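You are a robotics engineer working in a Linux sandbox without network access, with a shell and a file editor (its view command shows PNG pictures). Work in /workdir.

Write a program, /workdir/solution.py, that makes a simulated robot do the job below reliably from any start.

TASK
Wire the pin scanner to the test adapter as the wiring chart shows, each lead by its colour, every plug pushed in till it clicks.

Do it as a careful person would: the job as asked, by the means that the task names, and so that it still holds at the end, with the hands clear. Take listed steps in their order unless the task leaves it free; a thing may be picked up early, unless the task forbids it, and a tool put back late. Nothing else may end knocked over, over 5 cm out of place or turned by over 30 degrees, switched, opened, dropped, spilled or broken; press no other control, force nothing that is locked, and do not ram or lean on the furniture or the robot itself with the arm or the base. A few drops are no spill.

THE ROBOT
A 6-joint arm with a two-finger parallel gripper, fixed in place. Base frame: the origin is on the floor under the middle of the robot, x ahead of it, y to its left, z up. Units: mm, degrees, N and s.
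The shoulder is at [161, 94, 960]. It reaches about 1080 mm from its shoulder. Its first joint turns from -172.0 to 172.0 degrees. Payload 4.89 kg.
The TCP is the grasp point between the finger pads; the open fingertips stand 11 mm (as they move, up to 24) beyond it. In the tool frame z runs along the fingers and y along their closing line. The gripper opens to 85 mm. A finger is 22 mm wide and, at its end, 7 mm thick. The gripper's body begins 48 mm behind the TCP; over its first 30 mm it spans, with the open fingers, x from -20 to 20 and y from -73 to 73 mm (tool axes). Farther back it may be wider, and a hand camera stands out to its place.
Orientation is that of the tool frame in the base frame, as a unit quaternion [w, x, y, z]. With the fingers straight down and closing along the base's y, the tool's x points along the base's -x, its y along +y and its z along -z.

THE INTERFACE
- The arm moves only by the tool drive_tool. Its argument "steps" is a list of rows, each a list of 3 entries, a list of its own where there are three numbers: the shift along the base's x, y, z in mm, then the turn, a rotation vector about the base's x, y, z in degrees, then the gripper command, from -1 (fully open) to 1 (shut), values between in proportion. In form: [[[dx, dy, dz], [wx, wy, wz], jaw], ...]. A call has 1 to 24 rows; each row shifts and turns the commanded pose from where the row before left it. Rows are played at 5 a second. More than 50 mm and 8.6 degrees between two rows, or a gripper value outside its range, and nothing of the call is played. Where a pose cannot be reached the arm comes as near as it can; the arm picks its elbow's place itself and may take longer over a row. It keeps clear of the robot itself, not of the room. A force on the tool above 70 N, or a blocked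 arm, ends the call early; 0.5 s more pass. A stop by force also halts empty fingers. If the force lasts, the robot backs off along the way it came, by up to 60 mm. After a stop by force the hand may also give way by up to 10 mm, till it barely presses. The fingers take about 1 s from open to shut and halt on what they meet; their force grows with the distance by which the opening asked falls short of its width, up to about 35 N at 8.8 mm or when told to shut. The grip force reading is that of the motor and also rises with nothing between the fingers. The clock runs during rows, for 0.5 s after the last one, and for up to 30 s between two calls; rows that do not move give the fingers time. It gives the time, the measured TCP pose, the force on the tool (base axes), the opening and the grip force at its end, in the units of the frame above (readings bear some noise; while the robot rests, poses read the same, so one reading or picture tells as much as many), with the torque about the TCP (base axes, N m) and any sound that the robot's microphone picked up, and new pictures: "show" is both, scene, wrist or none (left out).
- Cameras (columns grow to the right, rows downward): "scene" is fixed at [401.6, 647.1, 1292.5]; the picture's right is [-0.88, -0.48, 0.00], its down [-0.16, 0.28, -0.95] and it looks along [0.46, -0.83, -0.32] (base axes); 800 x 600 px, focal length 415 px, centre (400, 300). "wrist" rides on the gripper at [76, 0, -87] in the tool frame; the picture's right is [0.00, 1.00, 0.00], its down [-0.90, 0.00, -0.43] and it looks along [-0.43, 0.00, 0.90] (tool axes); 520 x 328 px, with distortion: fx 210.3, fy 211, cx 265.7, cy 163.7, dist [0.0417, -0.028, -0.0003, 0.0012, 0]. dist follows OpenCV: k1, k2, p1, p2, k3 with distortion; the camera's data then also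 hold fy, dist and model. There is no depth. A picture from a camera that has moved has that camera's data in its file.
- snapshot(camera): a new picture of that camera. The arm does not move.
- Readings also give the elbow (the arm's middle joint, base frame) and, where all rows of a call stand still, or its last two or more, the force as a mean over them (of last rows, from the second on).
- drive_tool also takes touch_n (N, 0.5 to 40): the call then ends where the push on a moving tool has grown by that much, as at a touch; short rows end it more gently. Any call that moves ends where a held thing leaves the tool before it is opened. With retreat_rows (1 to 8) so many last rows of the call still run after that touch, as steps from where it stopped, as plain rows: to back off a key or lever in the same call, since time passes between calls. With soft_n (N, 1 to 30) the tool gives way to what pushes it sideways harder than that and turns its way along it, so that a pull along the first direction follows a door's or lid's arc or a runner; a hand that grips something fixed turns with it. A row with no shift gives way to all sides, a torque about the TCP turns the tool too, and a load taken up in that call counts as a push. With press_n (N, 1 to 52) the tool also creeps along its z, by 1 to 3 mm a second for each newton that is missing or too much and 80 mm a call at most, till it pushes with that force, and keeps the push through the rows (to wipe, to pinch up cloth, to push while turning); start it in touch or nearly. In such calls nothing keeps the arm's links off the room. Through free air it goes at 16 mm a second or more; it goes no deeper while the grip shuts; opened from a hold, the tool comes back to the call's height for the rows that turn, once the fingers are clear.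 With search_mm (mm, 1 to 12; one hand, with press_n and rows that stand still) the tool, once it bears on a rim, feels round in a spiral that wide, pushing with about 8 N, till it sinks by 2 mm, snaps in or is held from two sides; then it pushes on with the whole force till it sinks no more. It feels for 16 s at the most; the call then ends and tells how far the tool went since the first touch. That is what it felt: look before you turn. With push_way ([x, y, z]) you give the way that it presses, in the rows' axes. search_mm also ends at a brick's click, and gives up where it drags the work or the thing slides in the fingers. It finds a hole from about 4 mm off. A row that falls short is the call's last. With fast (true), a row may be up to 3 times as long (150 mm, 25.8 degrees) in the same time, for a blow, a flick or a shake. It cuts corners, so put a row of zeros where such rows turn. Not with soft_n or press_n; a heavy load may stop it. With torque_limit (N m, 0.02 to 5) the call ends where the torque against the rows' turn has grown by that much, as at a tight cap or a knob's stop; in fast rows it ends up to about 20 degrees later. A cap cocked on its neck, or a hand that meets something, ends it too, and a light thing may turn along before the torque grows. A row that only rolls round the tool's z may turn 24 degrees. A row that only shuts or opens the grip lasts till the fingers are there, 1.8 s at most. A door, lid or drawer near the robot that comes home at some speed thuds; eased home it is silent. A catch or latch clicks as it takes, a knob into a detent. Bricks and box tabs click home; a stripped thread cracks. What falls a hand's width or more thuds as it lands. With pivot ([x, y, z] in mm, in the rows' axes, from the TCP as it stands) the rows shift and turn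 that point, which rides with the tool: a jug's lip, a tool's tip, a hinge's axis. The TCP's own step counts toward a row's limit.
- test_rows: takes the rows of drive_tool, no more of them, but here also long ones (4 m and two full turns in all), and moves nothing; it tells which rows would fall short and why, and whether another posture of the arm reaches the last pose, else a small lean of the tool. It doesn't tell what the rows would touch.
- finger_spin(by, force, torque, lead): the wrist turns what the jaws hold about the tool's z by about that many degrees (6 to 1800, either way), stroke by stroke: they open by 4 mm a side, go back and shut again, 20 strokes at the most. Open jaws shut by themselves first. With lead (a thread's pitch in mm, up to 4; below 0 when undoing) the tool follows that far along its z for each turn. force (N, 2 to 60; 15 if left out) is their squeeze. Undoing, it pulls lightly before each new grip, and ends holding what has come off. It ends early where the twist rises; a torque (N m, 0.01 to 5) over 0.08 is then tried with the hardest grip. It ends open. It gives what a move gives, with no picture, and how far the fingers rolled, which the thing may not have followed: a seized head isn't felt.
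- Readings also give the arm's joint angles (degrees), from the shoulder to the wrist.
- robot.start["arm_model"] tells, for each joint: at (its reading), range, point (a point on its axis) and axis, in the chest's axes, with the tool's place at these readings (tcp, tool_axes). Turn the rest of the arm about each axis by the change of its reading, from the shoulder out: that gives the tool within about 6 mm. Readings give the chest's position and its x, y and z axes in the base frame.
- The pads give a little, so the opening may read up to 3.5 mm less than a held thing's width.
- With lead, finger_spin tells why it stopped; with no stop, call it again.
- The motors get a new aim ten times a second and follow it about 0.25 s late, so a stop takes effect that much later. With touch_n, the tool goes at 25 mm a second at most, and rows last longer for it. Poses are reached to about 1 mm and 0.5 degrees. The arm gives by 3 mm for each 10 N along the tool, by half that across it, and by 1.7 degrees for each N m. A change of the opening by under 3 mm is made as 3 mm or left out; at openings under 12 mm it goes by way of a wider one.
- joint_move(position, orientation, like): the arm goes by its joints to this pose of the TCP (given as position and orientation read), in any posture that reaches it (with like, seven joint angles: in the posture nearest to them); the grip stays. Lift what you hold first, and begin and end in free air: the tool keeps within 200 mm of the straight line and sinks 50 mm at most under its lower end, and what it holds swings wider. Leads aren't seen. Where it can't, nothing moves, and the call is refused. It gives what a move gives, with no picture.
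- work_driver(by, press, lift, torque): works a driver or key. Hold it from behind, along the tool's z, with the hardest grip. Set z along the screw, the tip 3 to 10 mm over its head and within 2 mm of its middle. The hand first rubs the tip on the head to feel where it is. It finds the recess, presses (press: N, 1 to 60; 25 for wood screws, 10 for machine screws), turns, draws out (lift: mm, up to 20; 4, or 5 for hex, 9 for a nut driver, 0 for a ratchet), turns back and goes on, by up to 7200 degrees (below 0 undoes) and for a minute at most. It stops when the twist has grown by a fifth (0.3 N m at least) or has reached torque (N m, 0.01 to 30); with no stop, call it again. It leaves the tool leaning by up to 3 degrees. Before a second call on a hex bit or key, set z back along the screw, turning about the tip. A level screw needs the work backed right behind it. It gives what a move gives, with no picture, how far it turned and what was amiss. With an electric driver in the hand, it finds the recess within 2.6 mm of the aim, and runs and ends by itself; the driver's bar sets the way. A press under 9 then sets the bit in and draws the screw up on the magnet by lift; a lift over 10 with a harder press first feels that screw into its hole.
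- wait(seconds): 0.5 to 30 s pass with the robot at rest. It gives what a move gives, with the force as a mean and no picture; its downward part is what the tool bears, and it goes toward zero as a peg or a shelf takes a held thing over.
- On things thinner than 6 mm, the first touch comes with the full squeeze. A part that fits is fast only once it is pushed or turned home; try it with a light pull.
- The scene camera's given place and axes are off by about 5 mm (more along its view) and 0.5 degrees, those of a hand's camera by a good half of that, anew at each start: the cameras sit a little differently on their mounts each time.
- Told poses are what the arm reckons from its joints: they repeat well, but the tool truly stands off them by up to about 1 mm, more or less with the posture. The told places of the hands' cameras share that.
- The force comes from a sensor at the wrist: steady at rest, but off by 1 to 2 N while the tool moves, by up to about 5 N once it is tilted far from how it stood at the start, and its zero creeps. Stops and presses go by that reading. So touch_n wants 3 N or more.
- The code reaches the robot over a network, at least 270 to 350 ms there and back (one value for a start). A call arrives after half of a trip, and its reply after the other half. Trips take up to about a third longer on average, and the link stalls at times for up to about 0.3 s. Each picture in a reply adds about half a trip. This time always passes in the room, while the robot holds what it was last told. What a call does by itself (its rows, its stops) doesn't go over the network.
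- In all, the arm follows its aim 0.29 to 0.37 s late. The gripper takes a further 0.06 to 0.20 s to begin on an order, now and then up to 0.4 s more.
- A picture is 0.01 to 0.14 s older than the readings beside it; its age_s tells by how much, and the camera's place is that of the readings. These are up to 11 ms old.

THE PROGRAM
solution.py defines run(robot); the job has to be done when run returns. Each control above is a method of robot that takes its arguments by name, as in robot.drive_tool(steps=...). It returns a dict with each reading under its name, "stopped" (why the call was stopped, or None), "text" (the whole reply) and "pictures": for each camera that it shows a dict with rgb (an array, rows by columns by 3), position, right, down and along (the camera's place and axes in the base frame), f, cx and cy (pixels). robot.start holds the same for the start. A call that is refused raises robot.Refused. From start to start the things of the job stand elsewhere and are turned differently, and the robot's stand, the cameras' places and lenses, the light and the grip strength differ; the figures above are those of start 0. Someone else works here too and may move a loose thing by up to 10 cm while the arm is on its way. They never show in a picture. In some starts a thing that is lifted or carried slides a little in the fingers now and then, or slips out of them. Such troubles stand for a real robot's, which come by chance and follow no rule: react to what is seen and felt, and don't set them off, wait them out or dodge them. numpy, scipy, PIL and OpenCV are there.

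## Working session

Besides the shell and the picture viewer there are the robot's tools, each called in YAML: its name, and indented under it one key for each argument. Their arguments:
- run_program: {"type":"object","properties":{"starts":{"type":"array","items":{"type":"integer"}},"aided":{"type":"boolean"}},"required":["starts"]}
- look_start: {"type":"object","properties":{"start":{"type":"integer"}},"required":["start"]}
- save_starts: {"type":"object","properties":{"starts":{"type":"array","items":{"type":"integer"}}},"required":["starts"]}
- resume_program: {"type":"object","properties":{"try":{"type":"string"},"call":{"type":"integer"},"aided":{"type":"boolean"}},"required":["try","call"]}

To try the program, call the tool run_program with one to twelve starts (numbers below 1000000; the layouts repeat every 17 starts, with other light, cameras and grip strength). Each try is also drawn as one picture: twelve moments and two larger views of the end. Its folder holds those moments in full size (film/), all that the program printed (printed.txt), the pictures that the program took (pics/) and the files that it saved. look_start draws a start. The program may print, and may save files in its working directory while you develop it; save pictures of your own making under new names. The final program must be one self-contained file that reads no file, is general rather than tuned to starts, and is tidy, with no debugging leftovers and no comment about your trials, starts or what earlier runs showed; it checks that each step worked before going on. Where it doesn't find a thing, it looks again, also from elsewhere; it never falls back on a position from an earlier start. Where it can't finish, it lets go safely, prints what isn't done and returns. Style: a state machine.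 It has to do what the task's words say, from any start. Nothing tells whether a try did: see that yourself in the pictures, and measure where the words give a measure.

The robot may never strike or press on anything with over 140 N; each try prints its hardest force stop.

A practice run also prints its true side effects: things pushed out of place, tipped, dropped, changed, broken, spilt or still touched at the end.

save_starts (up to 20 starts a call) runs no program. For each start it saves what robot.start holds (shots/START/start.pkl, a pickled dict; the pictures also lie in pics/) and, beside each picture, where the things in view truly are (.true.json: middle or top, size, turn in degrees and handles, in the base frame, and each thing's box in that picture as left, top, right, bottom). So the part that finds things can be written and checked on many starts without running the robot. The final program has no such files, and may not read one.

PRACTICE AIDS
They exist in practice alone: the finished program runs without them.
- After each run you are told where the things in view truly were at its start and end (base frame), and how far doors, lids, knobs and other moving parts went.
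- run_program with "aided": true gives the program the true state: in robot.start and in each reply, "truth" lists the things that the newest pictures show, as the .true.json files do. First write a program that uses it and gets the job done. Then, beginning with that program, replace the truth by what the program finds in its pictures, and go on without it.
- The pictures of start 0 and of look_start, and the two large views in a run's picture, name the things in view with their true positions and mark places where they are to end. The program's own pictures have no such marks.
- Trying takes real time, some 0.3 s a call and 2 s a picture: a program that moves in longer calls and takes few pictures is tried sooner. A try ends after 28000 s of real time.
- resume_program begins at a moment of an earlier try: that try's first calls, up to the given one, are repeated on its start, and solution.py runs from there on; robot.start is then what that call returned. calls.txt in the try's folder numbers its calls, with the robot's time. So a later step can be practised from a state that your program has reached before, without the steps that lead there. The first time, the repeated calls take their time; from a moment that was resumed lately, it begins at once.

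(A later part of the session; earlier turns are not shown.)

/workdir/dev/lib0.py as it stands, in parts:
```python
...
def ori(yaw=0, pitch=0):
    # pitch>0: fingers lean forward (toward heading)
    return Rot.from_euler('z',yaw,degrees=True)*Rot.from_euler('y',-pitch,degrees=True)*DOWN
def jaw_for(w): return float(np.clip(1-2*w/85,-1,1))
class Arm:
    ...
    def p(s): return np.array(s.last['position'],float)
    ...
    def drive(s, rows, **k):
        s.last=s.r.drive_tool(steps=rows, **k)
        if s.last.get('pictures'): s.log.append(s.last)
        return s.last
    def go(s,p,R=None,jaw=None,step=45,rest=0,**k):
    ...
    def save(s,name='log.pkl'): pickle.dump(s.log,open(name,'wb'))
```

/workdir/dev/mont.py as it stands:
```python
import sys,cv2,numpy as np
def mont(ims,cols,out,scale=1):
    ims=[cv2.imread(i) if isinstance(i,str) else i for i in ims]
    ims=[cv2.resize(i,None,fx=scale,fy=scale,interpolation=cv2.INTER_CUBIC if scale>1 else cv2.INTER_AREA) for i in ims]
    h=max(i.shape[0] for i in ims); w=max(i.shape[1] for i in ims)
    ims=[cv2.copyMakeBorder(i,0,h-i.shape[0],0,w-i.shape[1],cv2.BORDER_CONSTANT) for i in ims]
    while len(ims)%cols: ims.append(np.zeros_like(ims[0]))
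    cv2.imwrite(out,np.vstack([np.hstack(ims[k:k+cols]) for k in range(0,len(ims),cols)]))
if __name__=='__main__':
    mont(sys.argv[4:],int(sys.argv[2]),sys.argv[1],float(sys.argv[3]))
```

View /workdir/v/a.png

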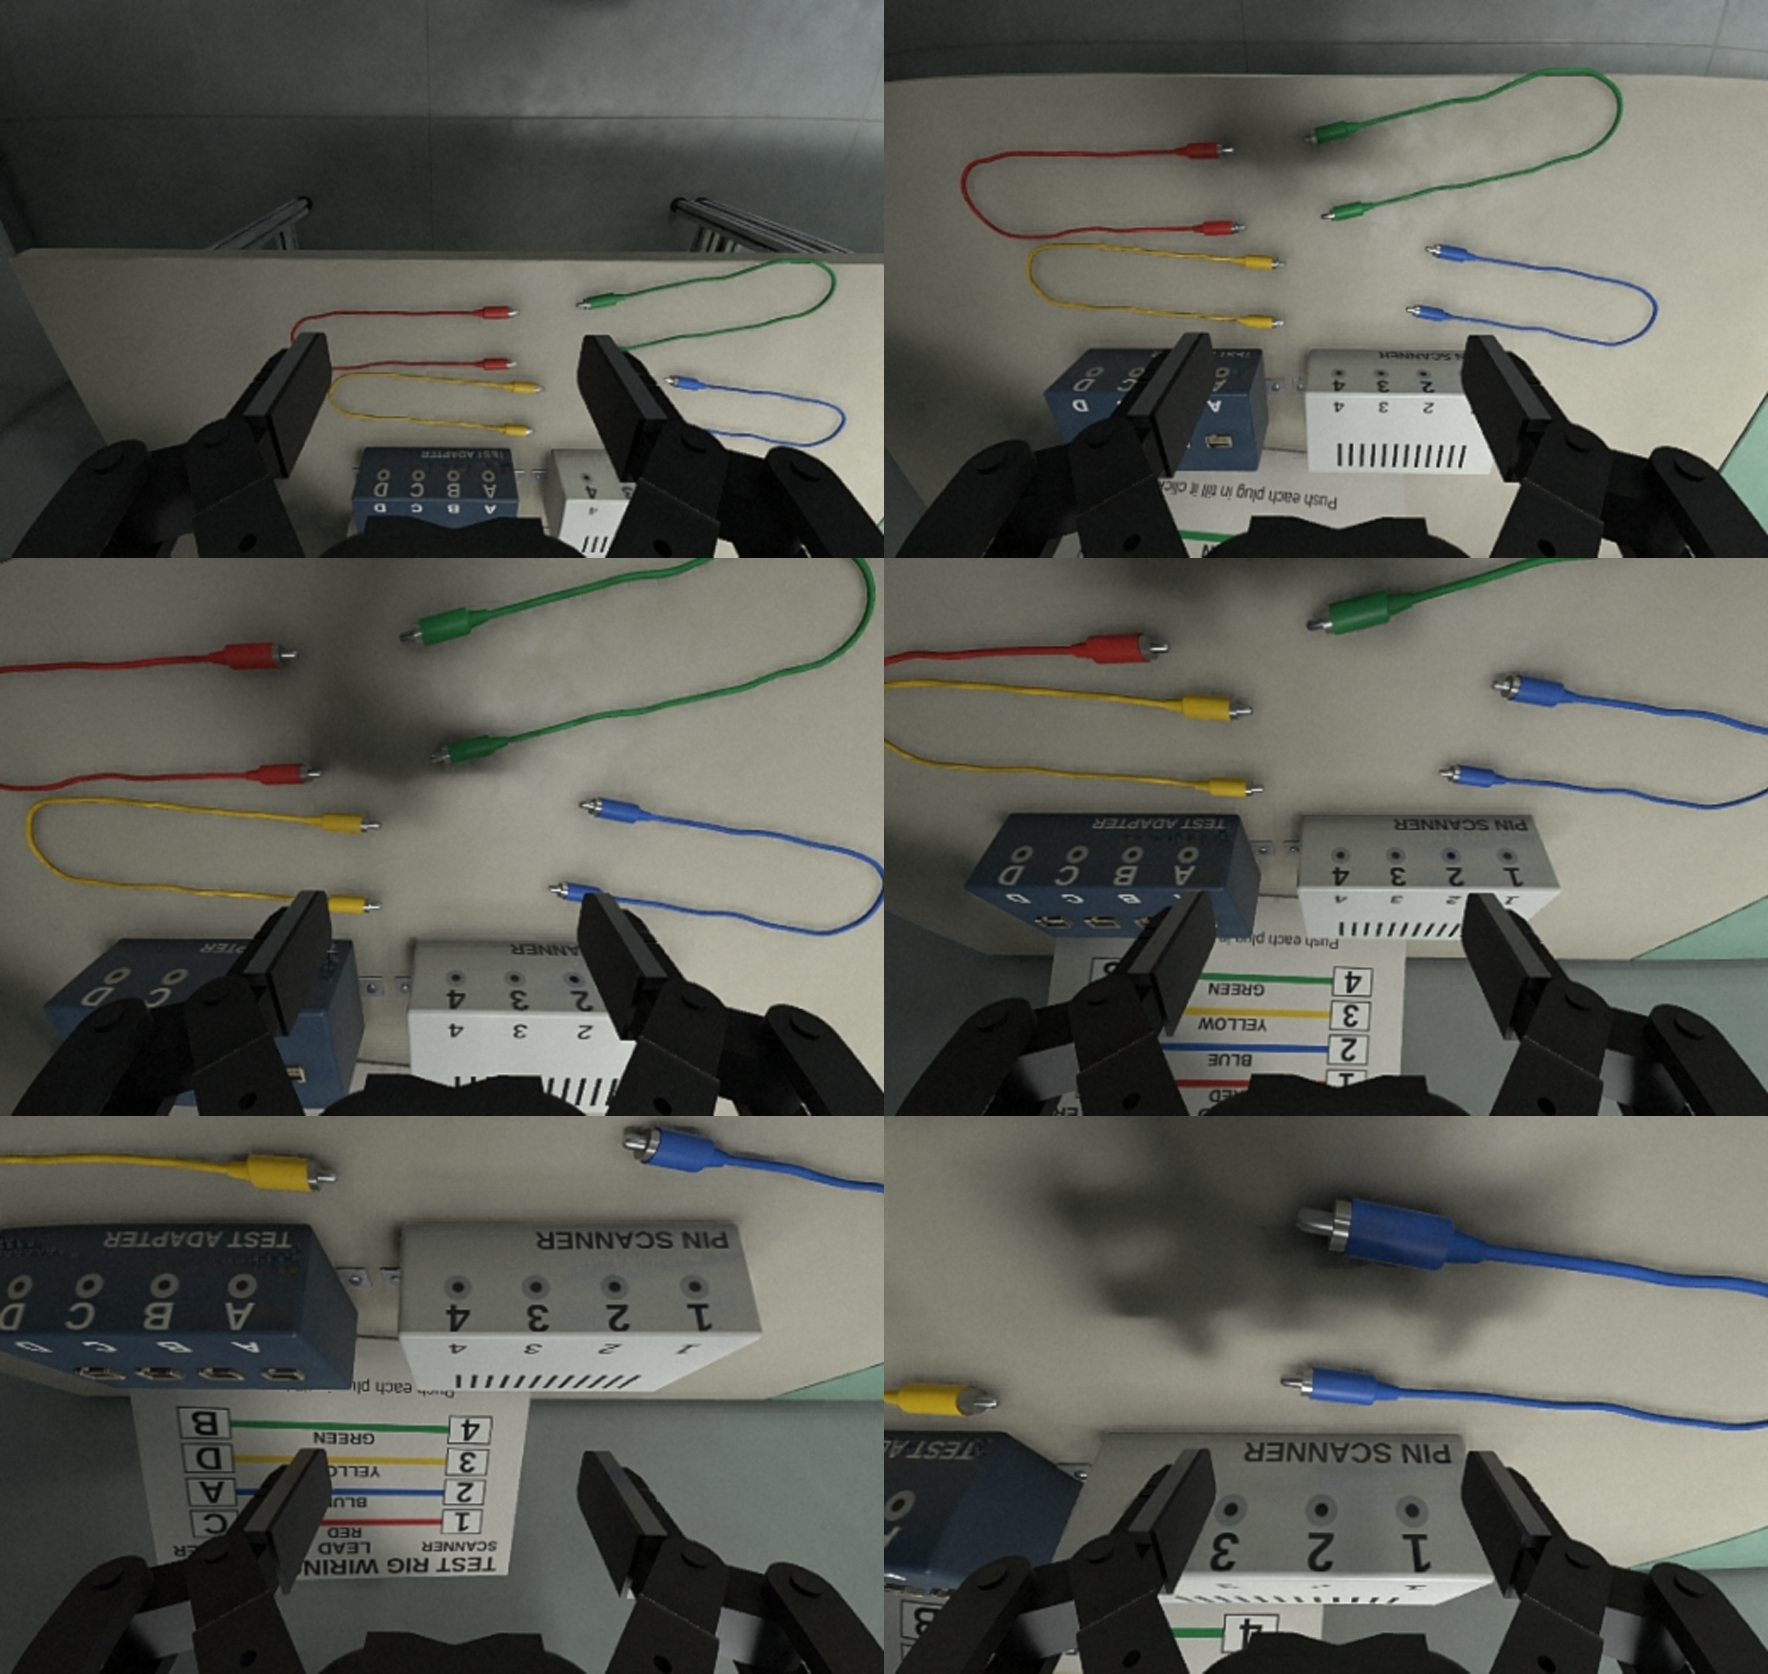

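View /workdir/v/b.png

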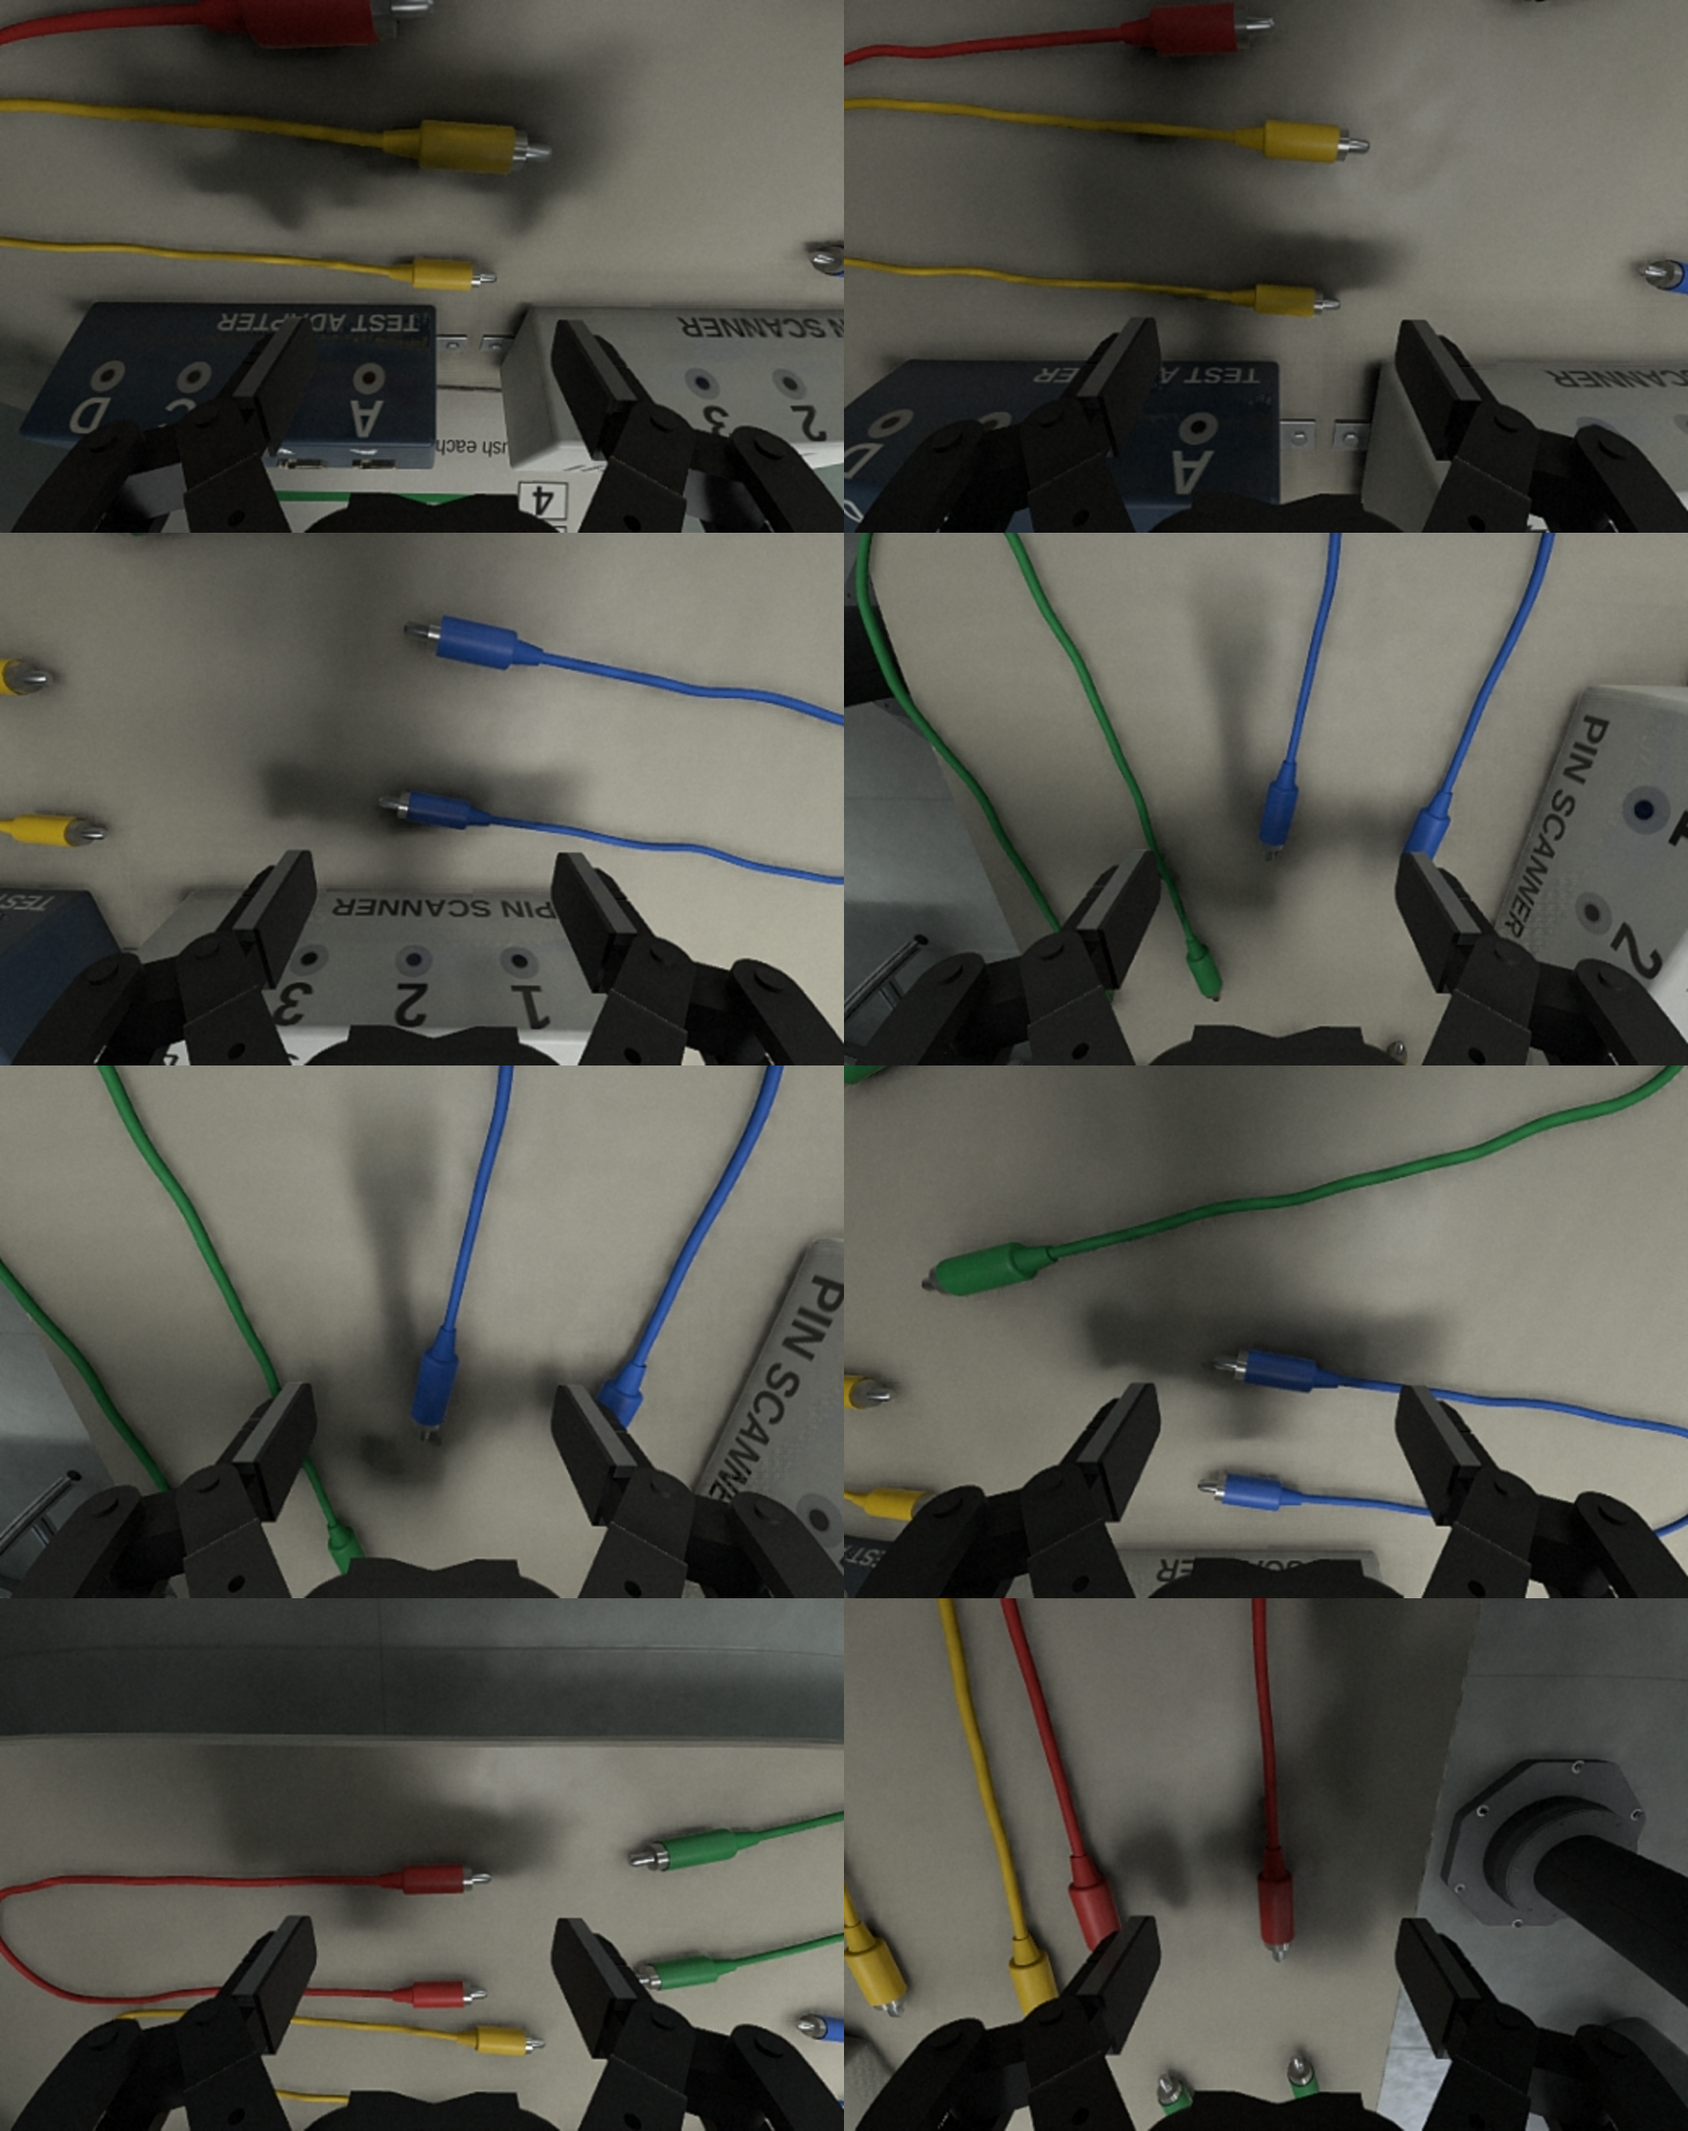

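```bash
cd /workdir && cat > dev/cam.py <<'EOF'
import numpy as np, cv2
class View:
    def __init__(s,p):
        s.rgb=np.asarray(p['rgb']); s.c=np.array(p['position'],float)
        s.A=np.array([p['right'],p['down'],p['along']],float)
        s.K=np.array([[p['f'],0,p['cx']],[0,p.get('fy',p['f']),p['cy']],[0,0,1.]])
        s.dist=np.array(p.get('dist',np.zeros(5)),float)
    def project(s,P):
        q=(np.asarray(P,float)-s.c)@s.A.T
        z=q[...,2]; zz=np.maximum(z,1e-3); x=q[...,0]/zz; y=q[...,1]/zz
        k1,k2,p1,p2,k3=s.dist; r2=x*x+y*y; g=1+r2*(k1+r2*(k2+r2*k3))
        u=(x*g+2*p1*x*y+p2*(r2+2*x*x))*s.K[0,0]+s.K[0,2]; v=(y*g+p1*(r2+2*y*y)+2*p2*x*y)*s.K[1,1]+s.K[1,2]
        bad=(z<1)|(r2>2.9)
        return np.stack([np.where(bad,-1e3,u),np.where(bad,-1e3,v)],-1)
    def rays(s,uv):
        n=cv2.undistortPointsIter(np.asarray(uv,float).reshape(-1,1,2),s.K,s.dist,None,None,(3,30,1e-6)).reshape(-1,2)
        d=np.c_[n,np.ones(len(n))]@s.A
        return d/np.linalg.norm(d,axis=1,keepdims=True)
    def sample(s,P,img=None):
        uv=s.project(P).astype(np.float32)
        return cv2.remap(s.rgb if img is None else img,uv[...,0],uv[...,1],cv2.INTER_CUBIC)
def grid(o,eu,ev,us,vs):
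    return np.asarray(o,float)+us[None,:,None]*np.asarray(eu,float)+vs[:,None,None]*np.asarray(ev,float)
def tri(cs,ds):
    A=sum(np.eye(3)-np.outer(d,d) for d in ds); b=sum((np.eye(3)-np.outer(d,d))@c for c,d in zip(cs,ds))
    return np.linalg.solve(A,b)
EOF
cat > dev/t1.py <<'EOF'
import pickle,sys; sys.path.insert(0,'dev')
from cam import *; from mont import mont
L=pickle.load(open('runs/002_start0/log.pkl','rb'))
V=[View(r['pictures']['wrist']) for r in L]
# socket 2 rough
obs=[(3,(614/1.7,(1286-1116)/1.7)),(4,((1321-884)/1.7,(1509-1116)/1.7)),(7,(418/1.642,(971-539)/1.642)),(8,((1611-854)/1.642,(923-539)/1.642))]
P=tri([V[i].c for i,_ in obs],[V[i].rays([uv])[0] for i,uv in obs]); print(P,[V[i].project(P)-uv for i,uv in obs])
ims=[]
for i in (2,3,4,5,6,7):
    G=grid([P[0],20,810],[0,-1,0],[0,0,-1],np.arange(0,400,.25),np.arange(0,75,.25))
    ims.append(V[i].sample(G)[:,:,::-1])
mont(ims[:4],1,'v/a.png')
ims=[]
for i,c,a in ((6,(788,-239),85),(5,(788,-239),85),(7,(777,-45),-101.5),(11,(680,-280),92.5)):
    a=np.radians(a); e=np.array([np.cos(a),np.sin(a),0]); n=np.array([np.sin(a),-np.cos(a),0])
    G=grid([*c,747],e,n,np.arange(-40,40,.1),np.arange(-15,15,.1))
    im=V[i].sample(G)[:,:,::-1].copy()
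    for k in range(0,800,50): cv2.line(im,(k,0),(k,20 if k%100 else 40),(255,255,255))
    ims.append(im); print((V[i].c-[*c,747])@e,(V[i].c-[*c,747])@n,V[i].c[2]-747)
mont(ims,2,'v/b.png')
EOF
python3 dev/t1.py
```

```text
[899.281616   -67.71095559 783.47644373] [array([-0.34812913, -0.43800199]), array([-0.26419055,  1.05639908]), array([0.50769169, 0.81823894]), array([-1.58580903, -1.06220344])]
-11.563174110071838 -12.841067109090398 138.79999999999995
-16.68052582474359 -65.59580823657909 88.89999999999998
14.78876672355841 0.4608457401031605 138.70000000000005
2.4983871075538966 -75.56294106148074 139.89999999999998
```

View /workdir/v/a.png

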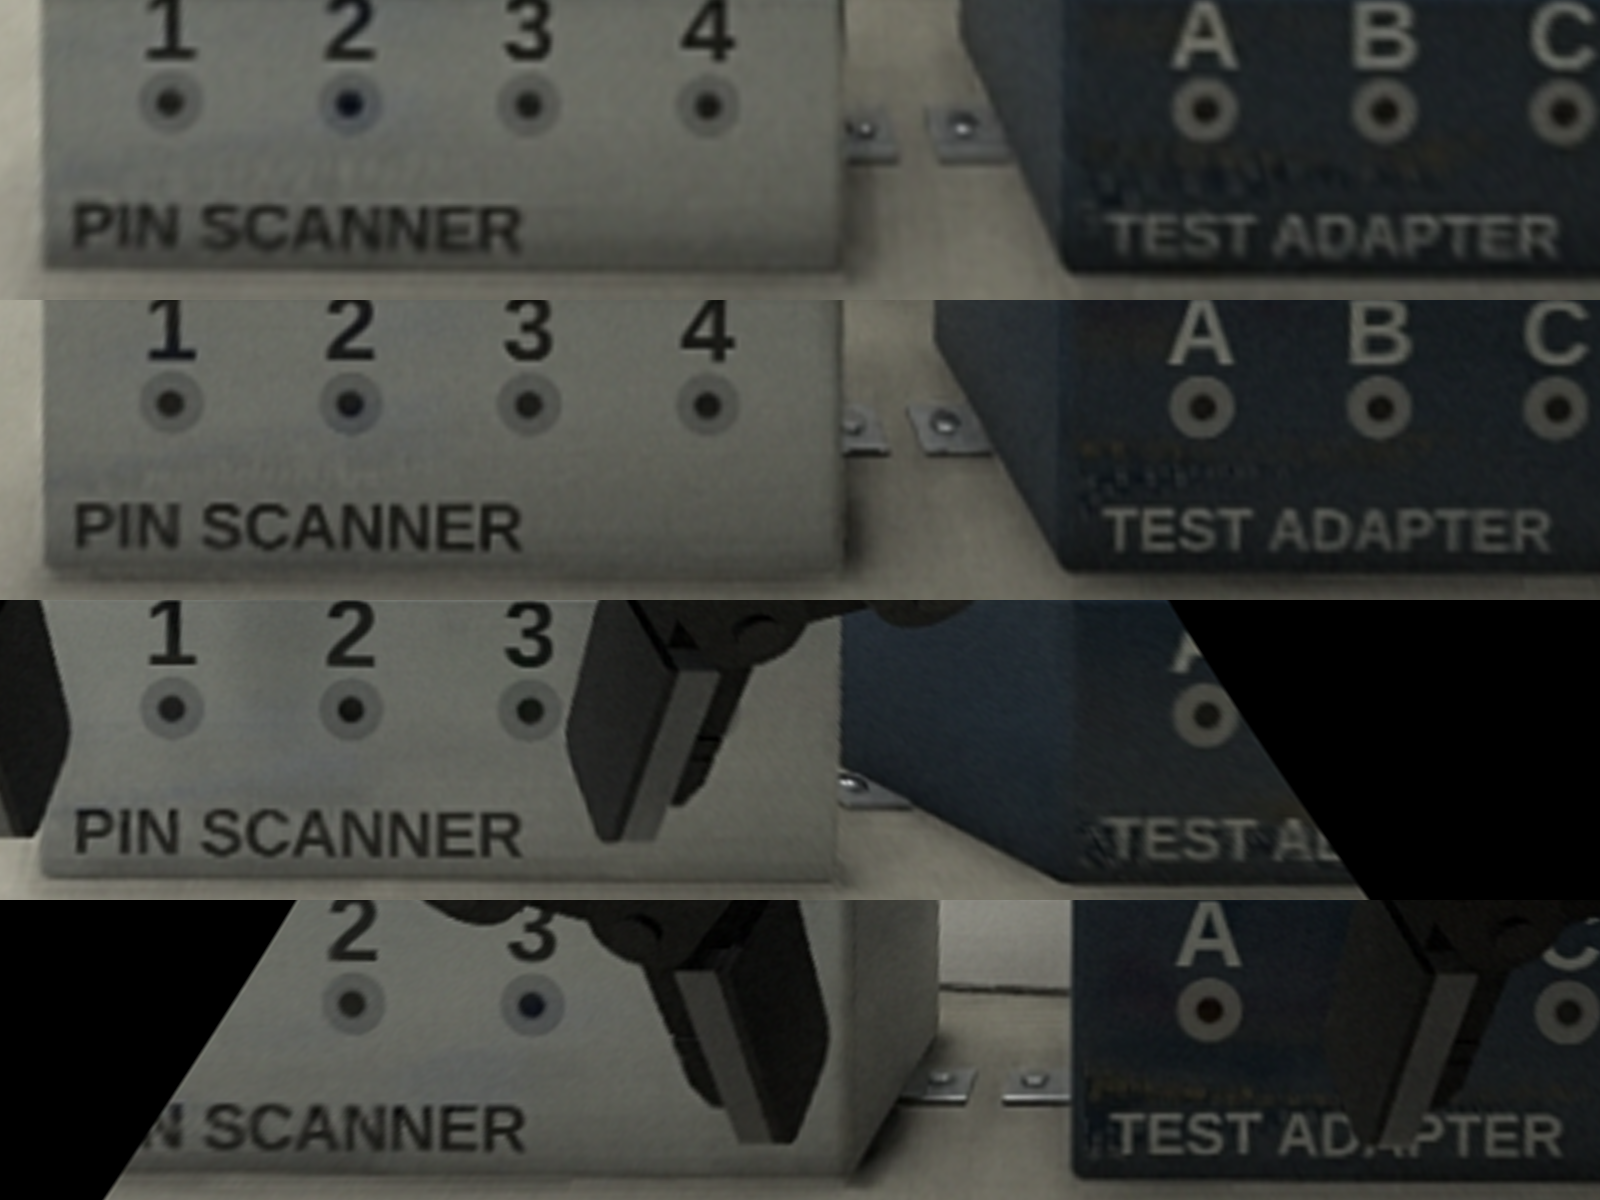

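View /workdir/v/b.png

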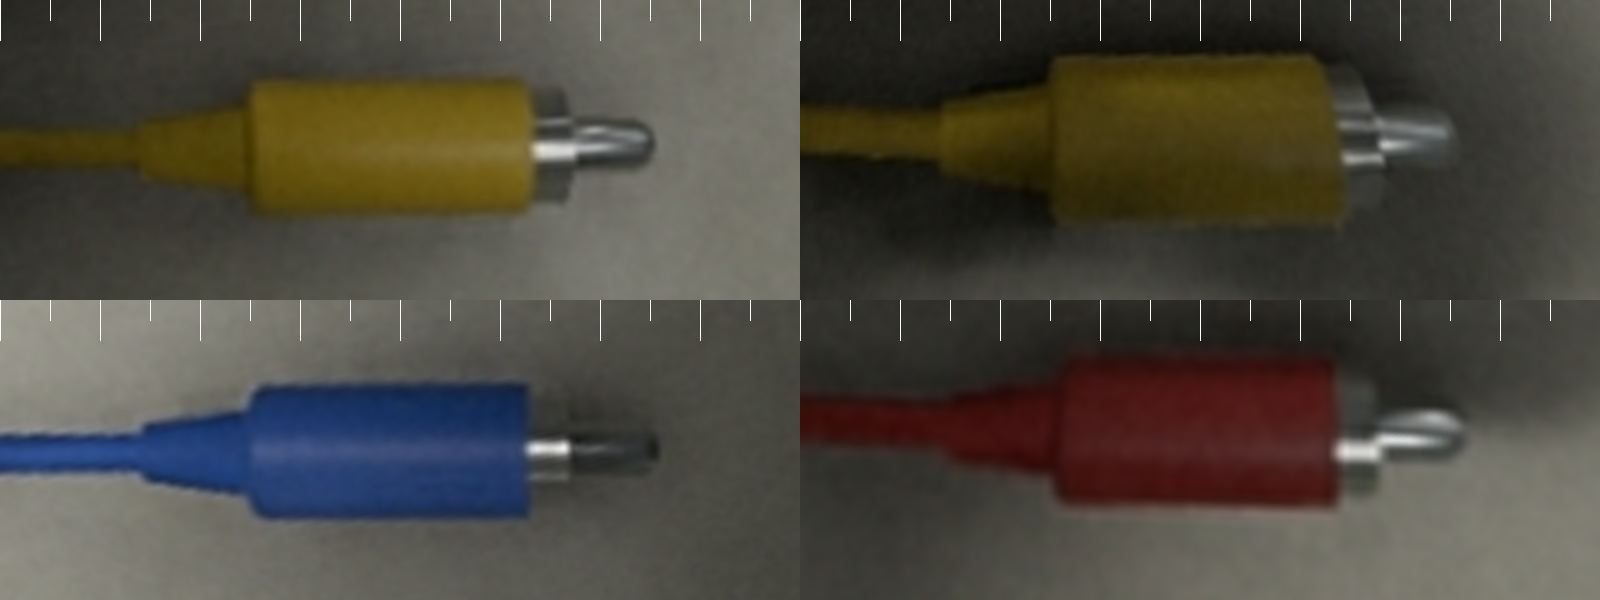

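```bash
cd /workdir && cat dev/lib0.py > solution.py; cat >> solution.py <<'EOF'
def rep(tag,r):
    skip=('text','truth','pictures','chest position','chest axes','elbow',"joints allow a turn about the tool's z of",'orientation','joint angles')
    print(tag,{k:v for k,v in r.items() if k not in skip and v is not None})
def run(robot):
    a=Arm(robot); T=15
    def tcp(pt,R,depth=19.5): return np.array(pt,float)-R.apply([0,0,depth])
    def plugs(r,c): print('   ',[(t['centre'],t['tilt']) for t in r['truth'] if t['name']==c+' plug'])
    R=ori(0,T)
    a.go([800,-150,800],R,jaw_for(14),rest=2,show='wrist')
    rep('touch14',a.go([800,-150,750],step=2,touch_n=4))
    rep('w',a.drive([[[0,0,0],[0,0,0],a.jaw]]*3))
    a.go([800,-150,775],R,jaw_for(30),rest=2)
    rep('touch30',a.go([800,-150,755],step=1,touch_n=4))
    rep('w',a.drive([[[0,0,0],[0,0,0],a.jaw]]*3))
    a.go([800,-150,800])
    R=ori(-101.5,T); e=Rot.from_euler('z',-101.5,degrees=True).apply([1,0,0])
    g=np.array([777,-45,747])-1*e
    rep('above',a.go(tcp(g+[0,0,30],R),R,rest=2,show='wrist'))
    rep('down',a.go(tcp(g+[0,0,1.5],R),R,step=5,touch_n=5,show='wrist'))
    rep('shut',a.go(a.p,jaw=1,rest=2,show='wrist')); plugs(a.last,'blue')
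    rep('lift',a.go(a.p+[0,0,50],step=15,rest=2,show='both')); plugs(a.last,'blue')
    R=ori(0,T); S=np.array([900.5,-67.7,782.5])
    rep('pre',a.go(tcp(S+[-27-25,0,15],R),R,rest=2,show='both')); plugs(a.last,'blue')
    rep('pre',a.go(tcp(S+[-27-6,0,1.5],R),R,step=10,rest=2,show='wrist')); plugs(a.last,'blue')
    for i in range(20):
        rep('in',a.drive([[[1,0,0],[0,0,0],1]]+[[[0,0,0],[0,0,0],1]]*2,show='wrist' if i%5==4 else 'none'))
        if abs(a.last['mean force'][0])>28: break
    rep('w',a.drive([[[0,0,0],[0,0,0],a.jaw]]*3,show='wrist'));plugs(a.last,'blue')
    rep('open',a.go(a.p,jaw=jaw_for(28),rest=2,show='wrist')); plugs(a.last,'blue')
    rep('up',a.go(a.p+[-15,0,60],rest=2,show='wrist')); plugs(a.last,'blue')
    rep('up',a.go([800,-160,950],ori(),rest=2,show='both')); plugs(a.last,'blue')
    a.save()
EOF
```

```text
(no output)
```

run_program:
  starts: [0]
  aided: true

```text
start 0: the program ran to its end; ended at 79 s after 38 calls; force stops 0; side effects: none; picture: runs/003_start0/film.png
truly, at the start (base frame, mm): red lead middle [723.0, -420.0, 743.0]; red plug middle [680.0, -280.0, 747.0], turned 162.0 degrees; red plug middle [752.0, -276.0, 747.0], turned 42.0 degrees; blue lead middle [839.0, 87.0, 743.0]; blue plug middle [777.0, -45.0, 747.0], turned -5.0 degrees; blue plug middle [848.0, -59.0, 747.0], turned 157.0 degrees; yellow lead middle [813.0, -384.0, 743.0]; yellow plug middle [788.0, -239.0, 747.0], turned 10.0 degrees; yellow plug middle [860.0, -245.0, 747.0], turned 8.0 degrees; green lead middle [668.0, -20.0, 743.0]; green plug middle [665.0, -167.0, 747.0], turned 29.0 degrees; green plug middle [734.0, -151.0, 747.0], turned -172.0 degrees
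truly, at the end (base frame, mm): red lead middle [723.0, -420.0, 743.0]; red plug middle [680.0, -280.0, 747.0], turned 162.0 degrees; red plug middle [752.0, -276.0, 747.0], turned 42.0 degrees; blue lead middle [781.0, 23.0, 749.0]; blue plug middle [878.0, -67.0, 783.0], turned -178.0 degrees; blue plug middle [858.0, -70.0, 747.0], turned 13.0 degrees; yellow lead middle [813.0, -384.0, 743.0]; yellow plug middle [788.0, -239.0, 747.0], turned 10.0 degrees; yellow plug middle [860.0, -245.0, 747.0], turned 8.0 degrees; green lead middle [668.0, -20.0, 743.0]; green plug middle [665.0, -167.0, 747.0], turned 29.0 degrees; green plug middle [734.0, -151.0, 747.0], turned -172.0 degrees; wiring chart middle [1157.0, -289.0, 873.0], turned -98.0 degrees
.2], 'mean force': [-23.59, 0.56, 0.3], 'ft_torque': [-0.05, 0.47, 0.01], 'grip_width': 14.1, 'finger_force': 34.9}
in {'t': 60.1, 'position': [868.9, -68.2, 801.4], 'ft_force': [-25.1, 1.1, -0.4], 'mean force': [-24.67, 1.18, 0.04], 'ft_torque': [-0.1, 0.45, -0.01], 'grip_width': 14.1, 'finger_force': 34.9}
in {'t': 61.7, 'position': [869.4, -67.9, 801.0], 'ft_force': [-26.2, 0.2, -0.7], 'mean force': [-26.05, 0.25, -0.85], 'ft_torque': [-0.1, 0.51, -0.04], 'grip_width': 14.1, 'finger_force': 34.8}
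in {'t': 63.5, 'position': [870.7, -68.3, 800.5], 'ft_force': [-26.8, 1.5, -1.0], 'mean force': [-26.96, 1.54, -0.87], 'ft_torque': [-0.05, 0.49, 0.02], 'grip_width': 14.1, 'finger_force': 34.8}
in {'t': 65.0, 'position': [874.8, -68.5, 802.2], 'ft_force': [-16.5, 0.4, -0.2], 'mean force': [-22.2, 0.92, -0.64], 'ft_torque': [-0.04, 0.27, -0.02], 'grip_width': 14.1, 'finger_force': 35.4}
in {'t': 66.7, 'position': [874.9, -68.4, 802.2], 'ft_force': [-17.5, -0.5, 0.5], 'mean force': [-17.55, -0.65, 0.38], 'ft_torque': [-0.1, 0.24, -0.05], 'grip_width': 14.1, 'finger_force': 34.7}
in {'t': 68.3, 'position': [875.3, -68.4, 802.3], 'ft_force': [-20.4, 0.1, 1.6], 'mean force': [-20.49, 0.08, 1.47], 'ft_torque': [-0.08, 0.32, -0.03], 'grip_width': 14.1, 'finger_force': 34.8}
in {'t': 70.0, 'position': [875.5, -68.4, 802.4], 'ft_force': [-23.3, -0.9, 1.9], 'mean force': [-23.3, -0.7, 2.01], 'ft_torque': [-0.06, 0.36, -0.04], 'grip_width': 14.1, 'finger_force': 35.1}
w {'t': 71.7, 'position': [875.6, -68.4, 802.4], 'ft_force': [-23.3, -0.8, 1.9], 'mean force': [-23.25, -0.77, 2.04], 'ft_torque': [-0.09, 0.33, -0.05], 'grip_width': 14.1, 'finger_force': 34.6}
    [([878.0, -68.0, 782.0], 97), ([858.0, -70.0, 747.0], 90)]
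open {'t': 74.3, 'position': [875.7, -68.5, 801.4], 'ft_force': [0.0, 0.2, -0.1], 'mean force': [-0.13, 0.28, 0.01], 'ft_torque': [-0.04, -0.01, -0.01], 'grip_width': 27.5, 'finger_force': 0.0}
    [([878.0, -67.0, 783.0], 95), ([858.0, -70.0, 747.0], 90)]
up {'t': 76.4, 'position': [867.7, -67.8, 863.3], 'ft_force': [0.0, 0.5, -0.3], 'mean force': [-0.32, 0.45, -0.1], 'ft_torque': [-0.06, -0.02, -0.03], 'grip_width': 27.5, 'finger_force': 0.0}
    [([878.0, -67.0, 783.0], 95), ([858.0, -70.0, 747.0], 90)]
up {'t': 78.7, 'position': [799.9, -160.7, 949.8], 'ft_force': [0.4, -0.1, -0.1], 'mean force': [-0.1, -0.26, 0.32], 'ft_torque': [0.0, 0.07, 0.0], 'grip_width': 27.5, 'finger_force': 0.1}
    [([878.0, -67.0, 783.0], 95), ([858.0, -70.0, 747.0], 90)]
```

```bash
cd /workdir; D=$(ls -d runs/* | tail -1); cat $D/printed.txt | tr -d "'" | sed 's/position/p/;s/ft_force: [^]]*], mean force/mF/;s/ft_torque/T/;s/grip_width/w/;s/finger_force/ff/'; F=($(ls $D/pics/*wrist.png)); python3 dev/mont.py v/a.png 3 1 ${F[@]:2}
```

```text
touch14 {stopped: "stopped in row 2: the force on the tool changed by as much as was asked; the commanded pose now lies on the rows line, as far along as the tool got", t: 9.6, p: [800.2, -150.7, 766.1], ft_force: [0.2, 0.1, 0.2], T: [-0.02, 0.03, -0.01], w: 14.4, ff: 0.0, stopped in row 2: "the force on the tool changed by as much as was asked; the commanded pose now lies on the rows line, as far along as the tool got"}
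w {t: 11.3, p: [800.3, -150.7, 766.1], mF: [0.09, 0.2, 0.25], T: [-0.05, 0.02, -0.01], w: 14.4, ff: 0.1}
touch30 {stopped: "stopped in row 12: the force on the tool changed by as much as was asked; the commanded pose now lies on the rows line, as far along as the tool got", t: 16.1, p: [799.7, -149.2, 765.6], ft_force: [-0.1, -0.3, 0.5], T: [0.05, -0.02, 0.01], w: 30.4, ff: 0.1, stopped in row 12: "the force on the tool changed by as much as was asked; the commanded pose now lies on the rows line, as far along as the tool got"}
w {t: 17.8, p: [799.7, -149.2, 765.6], mF: [-0.26, -0.13, 0.33], T: [0.01, -0.03, 0.01], w: 30.4, ff: 0.1}
above {t: 23.1, p: [777.9, -38.5, 795.8], mF: [-0.12, -0.23, -0.2], T: [0.06, -0.05, -0.01], w: 30.4, ff: 0.1}
down {t: 25.5, p: [778.3, -39.3, 767.9], ft_force: [0.0, -0.1, 0.2], T: [0.02, -0.03, 0.01], w: 30.1, ff: 0.0}
shut {t: 27.8, p: [778.3, -39.2, 768.0], mF: [-0.08, -0.18, 0.05], T: [0.02, -0.03, 0.0], w: 14.1, ff: 34.3}
    [([777.0, -45.0, 747.0], 90), ([848.0, -59.0, 747.0], 90)]
lift {t: 30.2, p: [778.3, -39.0, 817.7], mF: [-0.04, -0.26, -0.67], T: [0.01, 0.01, -0.04], w: 14.1, ff: 34.8}
    [([777.0, -45.0, 797.0], 90), ([848.0, -59.0, 747.0], 90)]
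pre {t: 34.6, p: [843.2, -67.3, 815.9], mF: [-0.12, 0.39, -0.34], T: [-0.07, -0.04, -0.04], w: 14.1, ff: 34.4}
    [([850.0, -66.0, 795.0], 90), ([858.0, -70.0, 747.0], 90)]
pre {t: 37.0, p: [862.5, -68.2, 803.4], mF: [-0.06, 0.55, -0.11], T: [-0.09, -0.05, -0.02], w: 14.1, ff: 34.8}
    [([869.0, -67.0, 782.0], 90), ([858.0, -70.0, 747.0], 90)]
in {t: 38.7, p: [863.6, -68.5, 803.1], mF: [-0.01, 0.47, -0.15], T: [-0.04, -0.03, -0.04], w: 14.1, ff: 35.1}
in {t: 40.3, p: [864.7, -67.9, 803.1], mF: [-0.12, 0.59, -0.01], T: [-0.08, 0.0, -0.03], w: 14.1, ff: 34.6}
in {t: 41.9, p: [865.7, -68.5, 803.1], mF: [-0.4, 0.36, -0.03], T: [-0.02, -0.05, -0.02], w: 14.1, ff: 34.8}
in {t: 43.6, p: [866.6, -67.8, 803.2], mF: [-0.16, 0.43, -0.04], T: [-0.04, -0.04, -0.01], w: 14.1, ff: 34.5}
in {t: 45.2, p: [866.8, -67.9, 803.4], mF: [-3.75, 1.09, 0.67], T: [-0.05, 0.0, 0.0], w: 14.1, ff: 35.1}
in {t: 47.0, p: [866.8, -67.9, 803.4], mF: [-4.36, 1.25, 0.73], T: [-0.06, -0.01, -0.02], w: 14.1, ff: 34.6}
in {t: 48.6, p: [866.9, -67.9, 803.5], mF: [-7.73, 0.53, 0.93], T: [-0.05, 0.1, -0.02], w: 14.1, ff: 34.7}
in {t: 50.2, p: [867.0, -67.9, 803.6], mF: [-12.06, 1.18, 1.67], T: [0.0, 0.19, 0.02], w: 14.1, ff: 34.7}
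in {t: 51.8, p: [867.1, -67.9, 803.6], mF: [-15.12, 0.46, 1.95], T: [-0.05, 0.28, -0.01], w: 14.1, ff: 35.3}
in {t: 53.4, p: [867.6, -68.0, 803.5], mF: [-18.92, 0.85, 1.96], T: [-0.07, 0.35, 0.0], w: 14.1, ff: 34.7}
in {t: 55.2, p: [867.8, -68.2, 802.6], mF: [-20.9, 0.09, 1.66], T: [-0.02, 0.38, -0.02], w: 14.1, ff: 34.4}
in {t: 56.8, p: [867.8, -68.2, 802.6], mF: [-21.12, -0.1, 1.52], T: [-0.01, 0.39, -0.02], w: 14.1, ff: 34.7}
in {t: 58.5, p: [868.6, -68.2, 801.9], mF: [-23.59, 0.56, 0.3], T: [-0.05, 0.47, 0.01], w: 14.1, ff: 34.9}
in {t: 60.1, p: [868.9, -68.2, 801.4], mF: [-24.67, 1.18, 0.04], T: [-0.1, 0.45, -0.01], w: 14.1, ff: 34.9}
in {t: 61.7, p: [869.4, -67.9, 801.0], mF: [-26.05, 0.25, -0.85], T: [-0.1, 0.51, -0.04], w: 14.1, ff: 34.8}
in {t: 63.5, p: [870.7, -68.3, 800.5], mF: [-26.96, 1.54, -0.87], T: [-0.05, 0.49, 0.02], w: 14.1, ff: 34.8}
in {t: 65.0, p: [874.8, -68.5, 802.2], mF: [-22.2, 0.92, -0.64], T: [-0.04, 0.27, -0.02], w: 14.1, ff: 35.4}
in {t: 66.7, p: [874.9, -68.4, 802.2], mF: [-17.55, -0.65, 0.38], T: [-0.1, 0.24, -0.05], w: 14.1, ff: 34.7}
in {t: 68.3, p: [875.3, -68.4, 802.3], mF: [-20.49, 0.08, 1.47], T: [-0.08, 0.32, -0.03], w: 14.1, ff: 34.8}
in {t: 70.0, p: [875.5, -68.4, 802.4], mF: [-23.3, -0.7, 2.01], T: [-0.06, 0.36, -0.04], w: 14.1, ff: 35.1}
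w {t: 71.7, p: [875.6, -68.4, 802.4], mF: [-23.25, -0.77, 2.04], T: [-0.09, 0.33, -0.05], w: 14.1, ff: 34.6}
    [([878.0, -68.0, 782.0], 97), ([858.0, -70.0, 747.0], 90)]
open {t: 74.3, p: [875.7, -68.5, 801.4], mF: [-0.13, 0.28, 0.01], T: [-0.04, -0.01, -0.01], w: 27.5, ff: 0.0}
    [([878.0, -67.0, 783.0], 95), ([858.0, -70.0, 747.0], 90)]
up {t: 76.4, p: [867.7, -67.8, 863.3], mF: [-0.32, 0.45, -0.1], T: [-0.06, -0.02, -0.03], w: 27.5, ff: 0.0}
    [([878.0, -67.0, 783.0], 95), ([858.0, -70.0, 747.0], 90)]
up {t: 78.7, p: [799.9, -160.7, 949.8], mF: [-0.1, -0.26, 0.32], T: [0.0, 0.07, 0.0], w: 27.5, ff: 0.1}
    [([878.0, -67.0, 783.0], 95), ([858.0, -70.0, 747.0], 90)]
```

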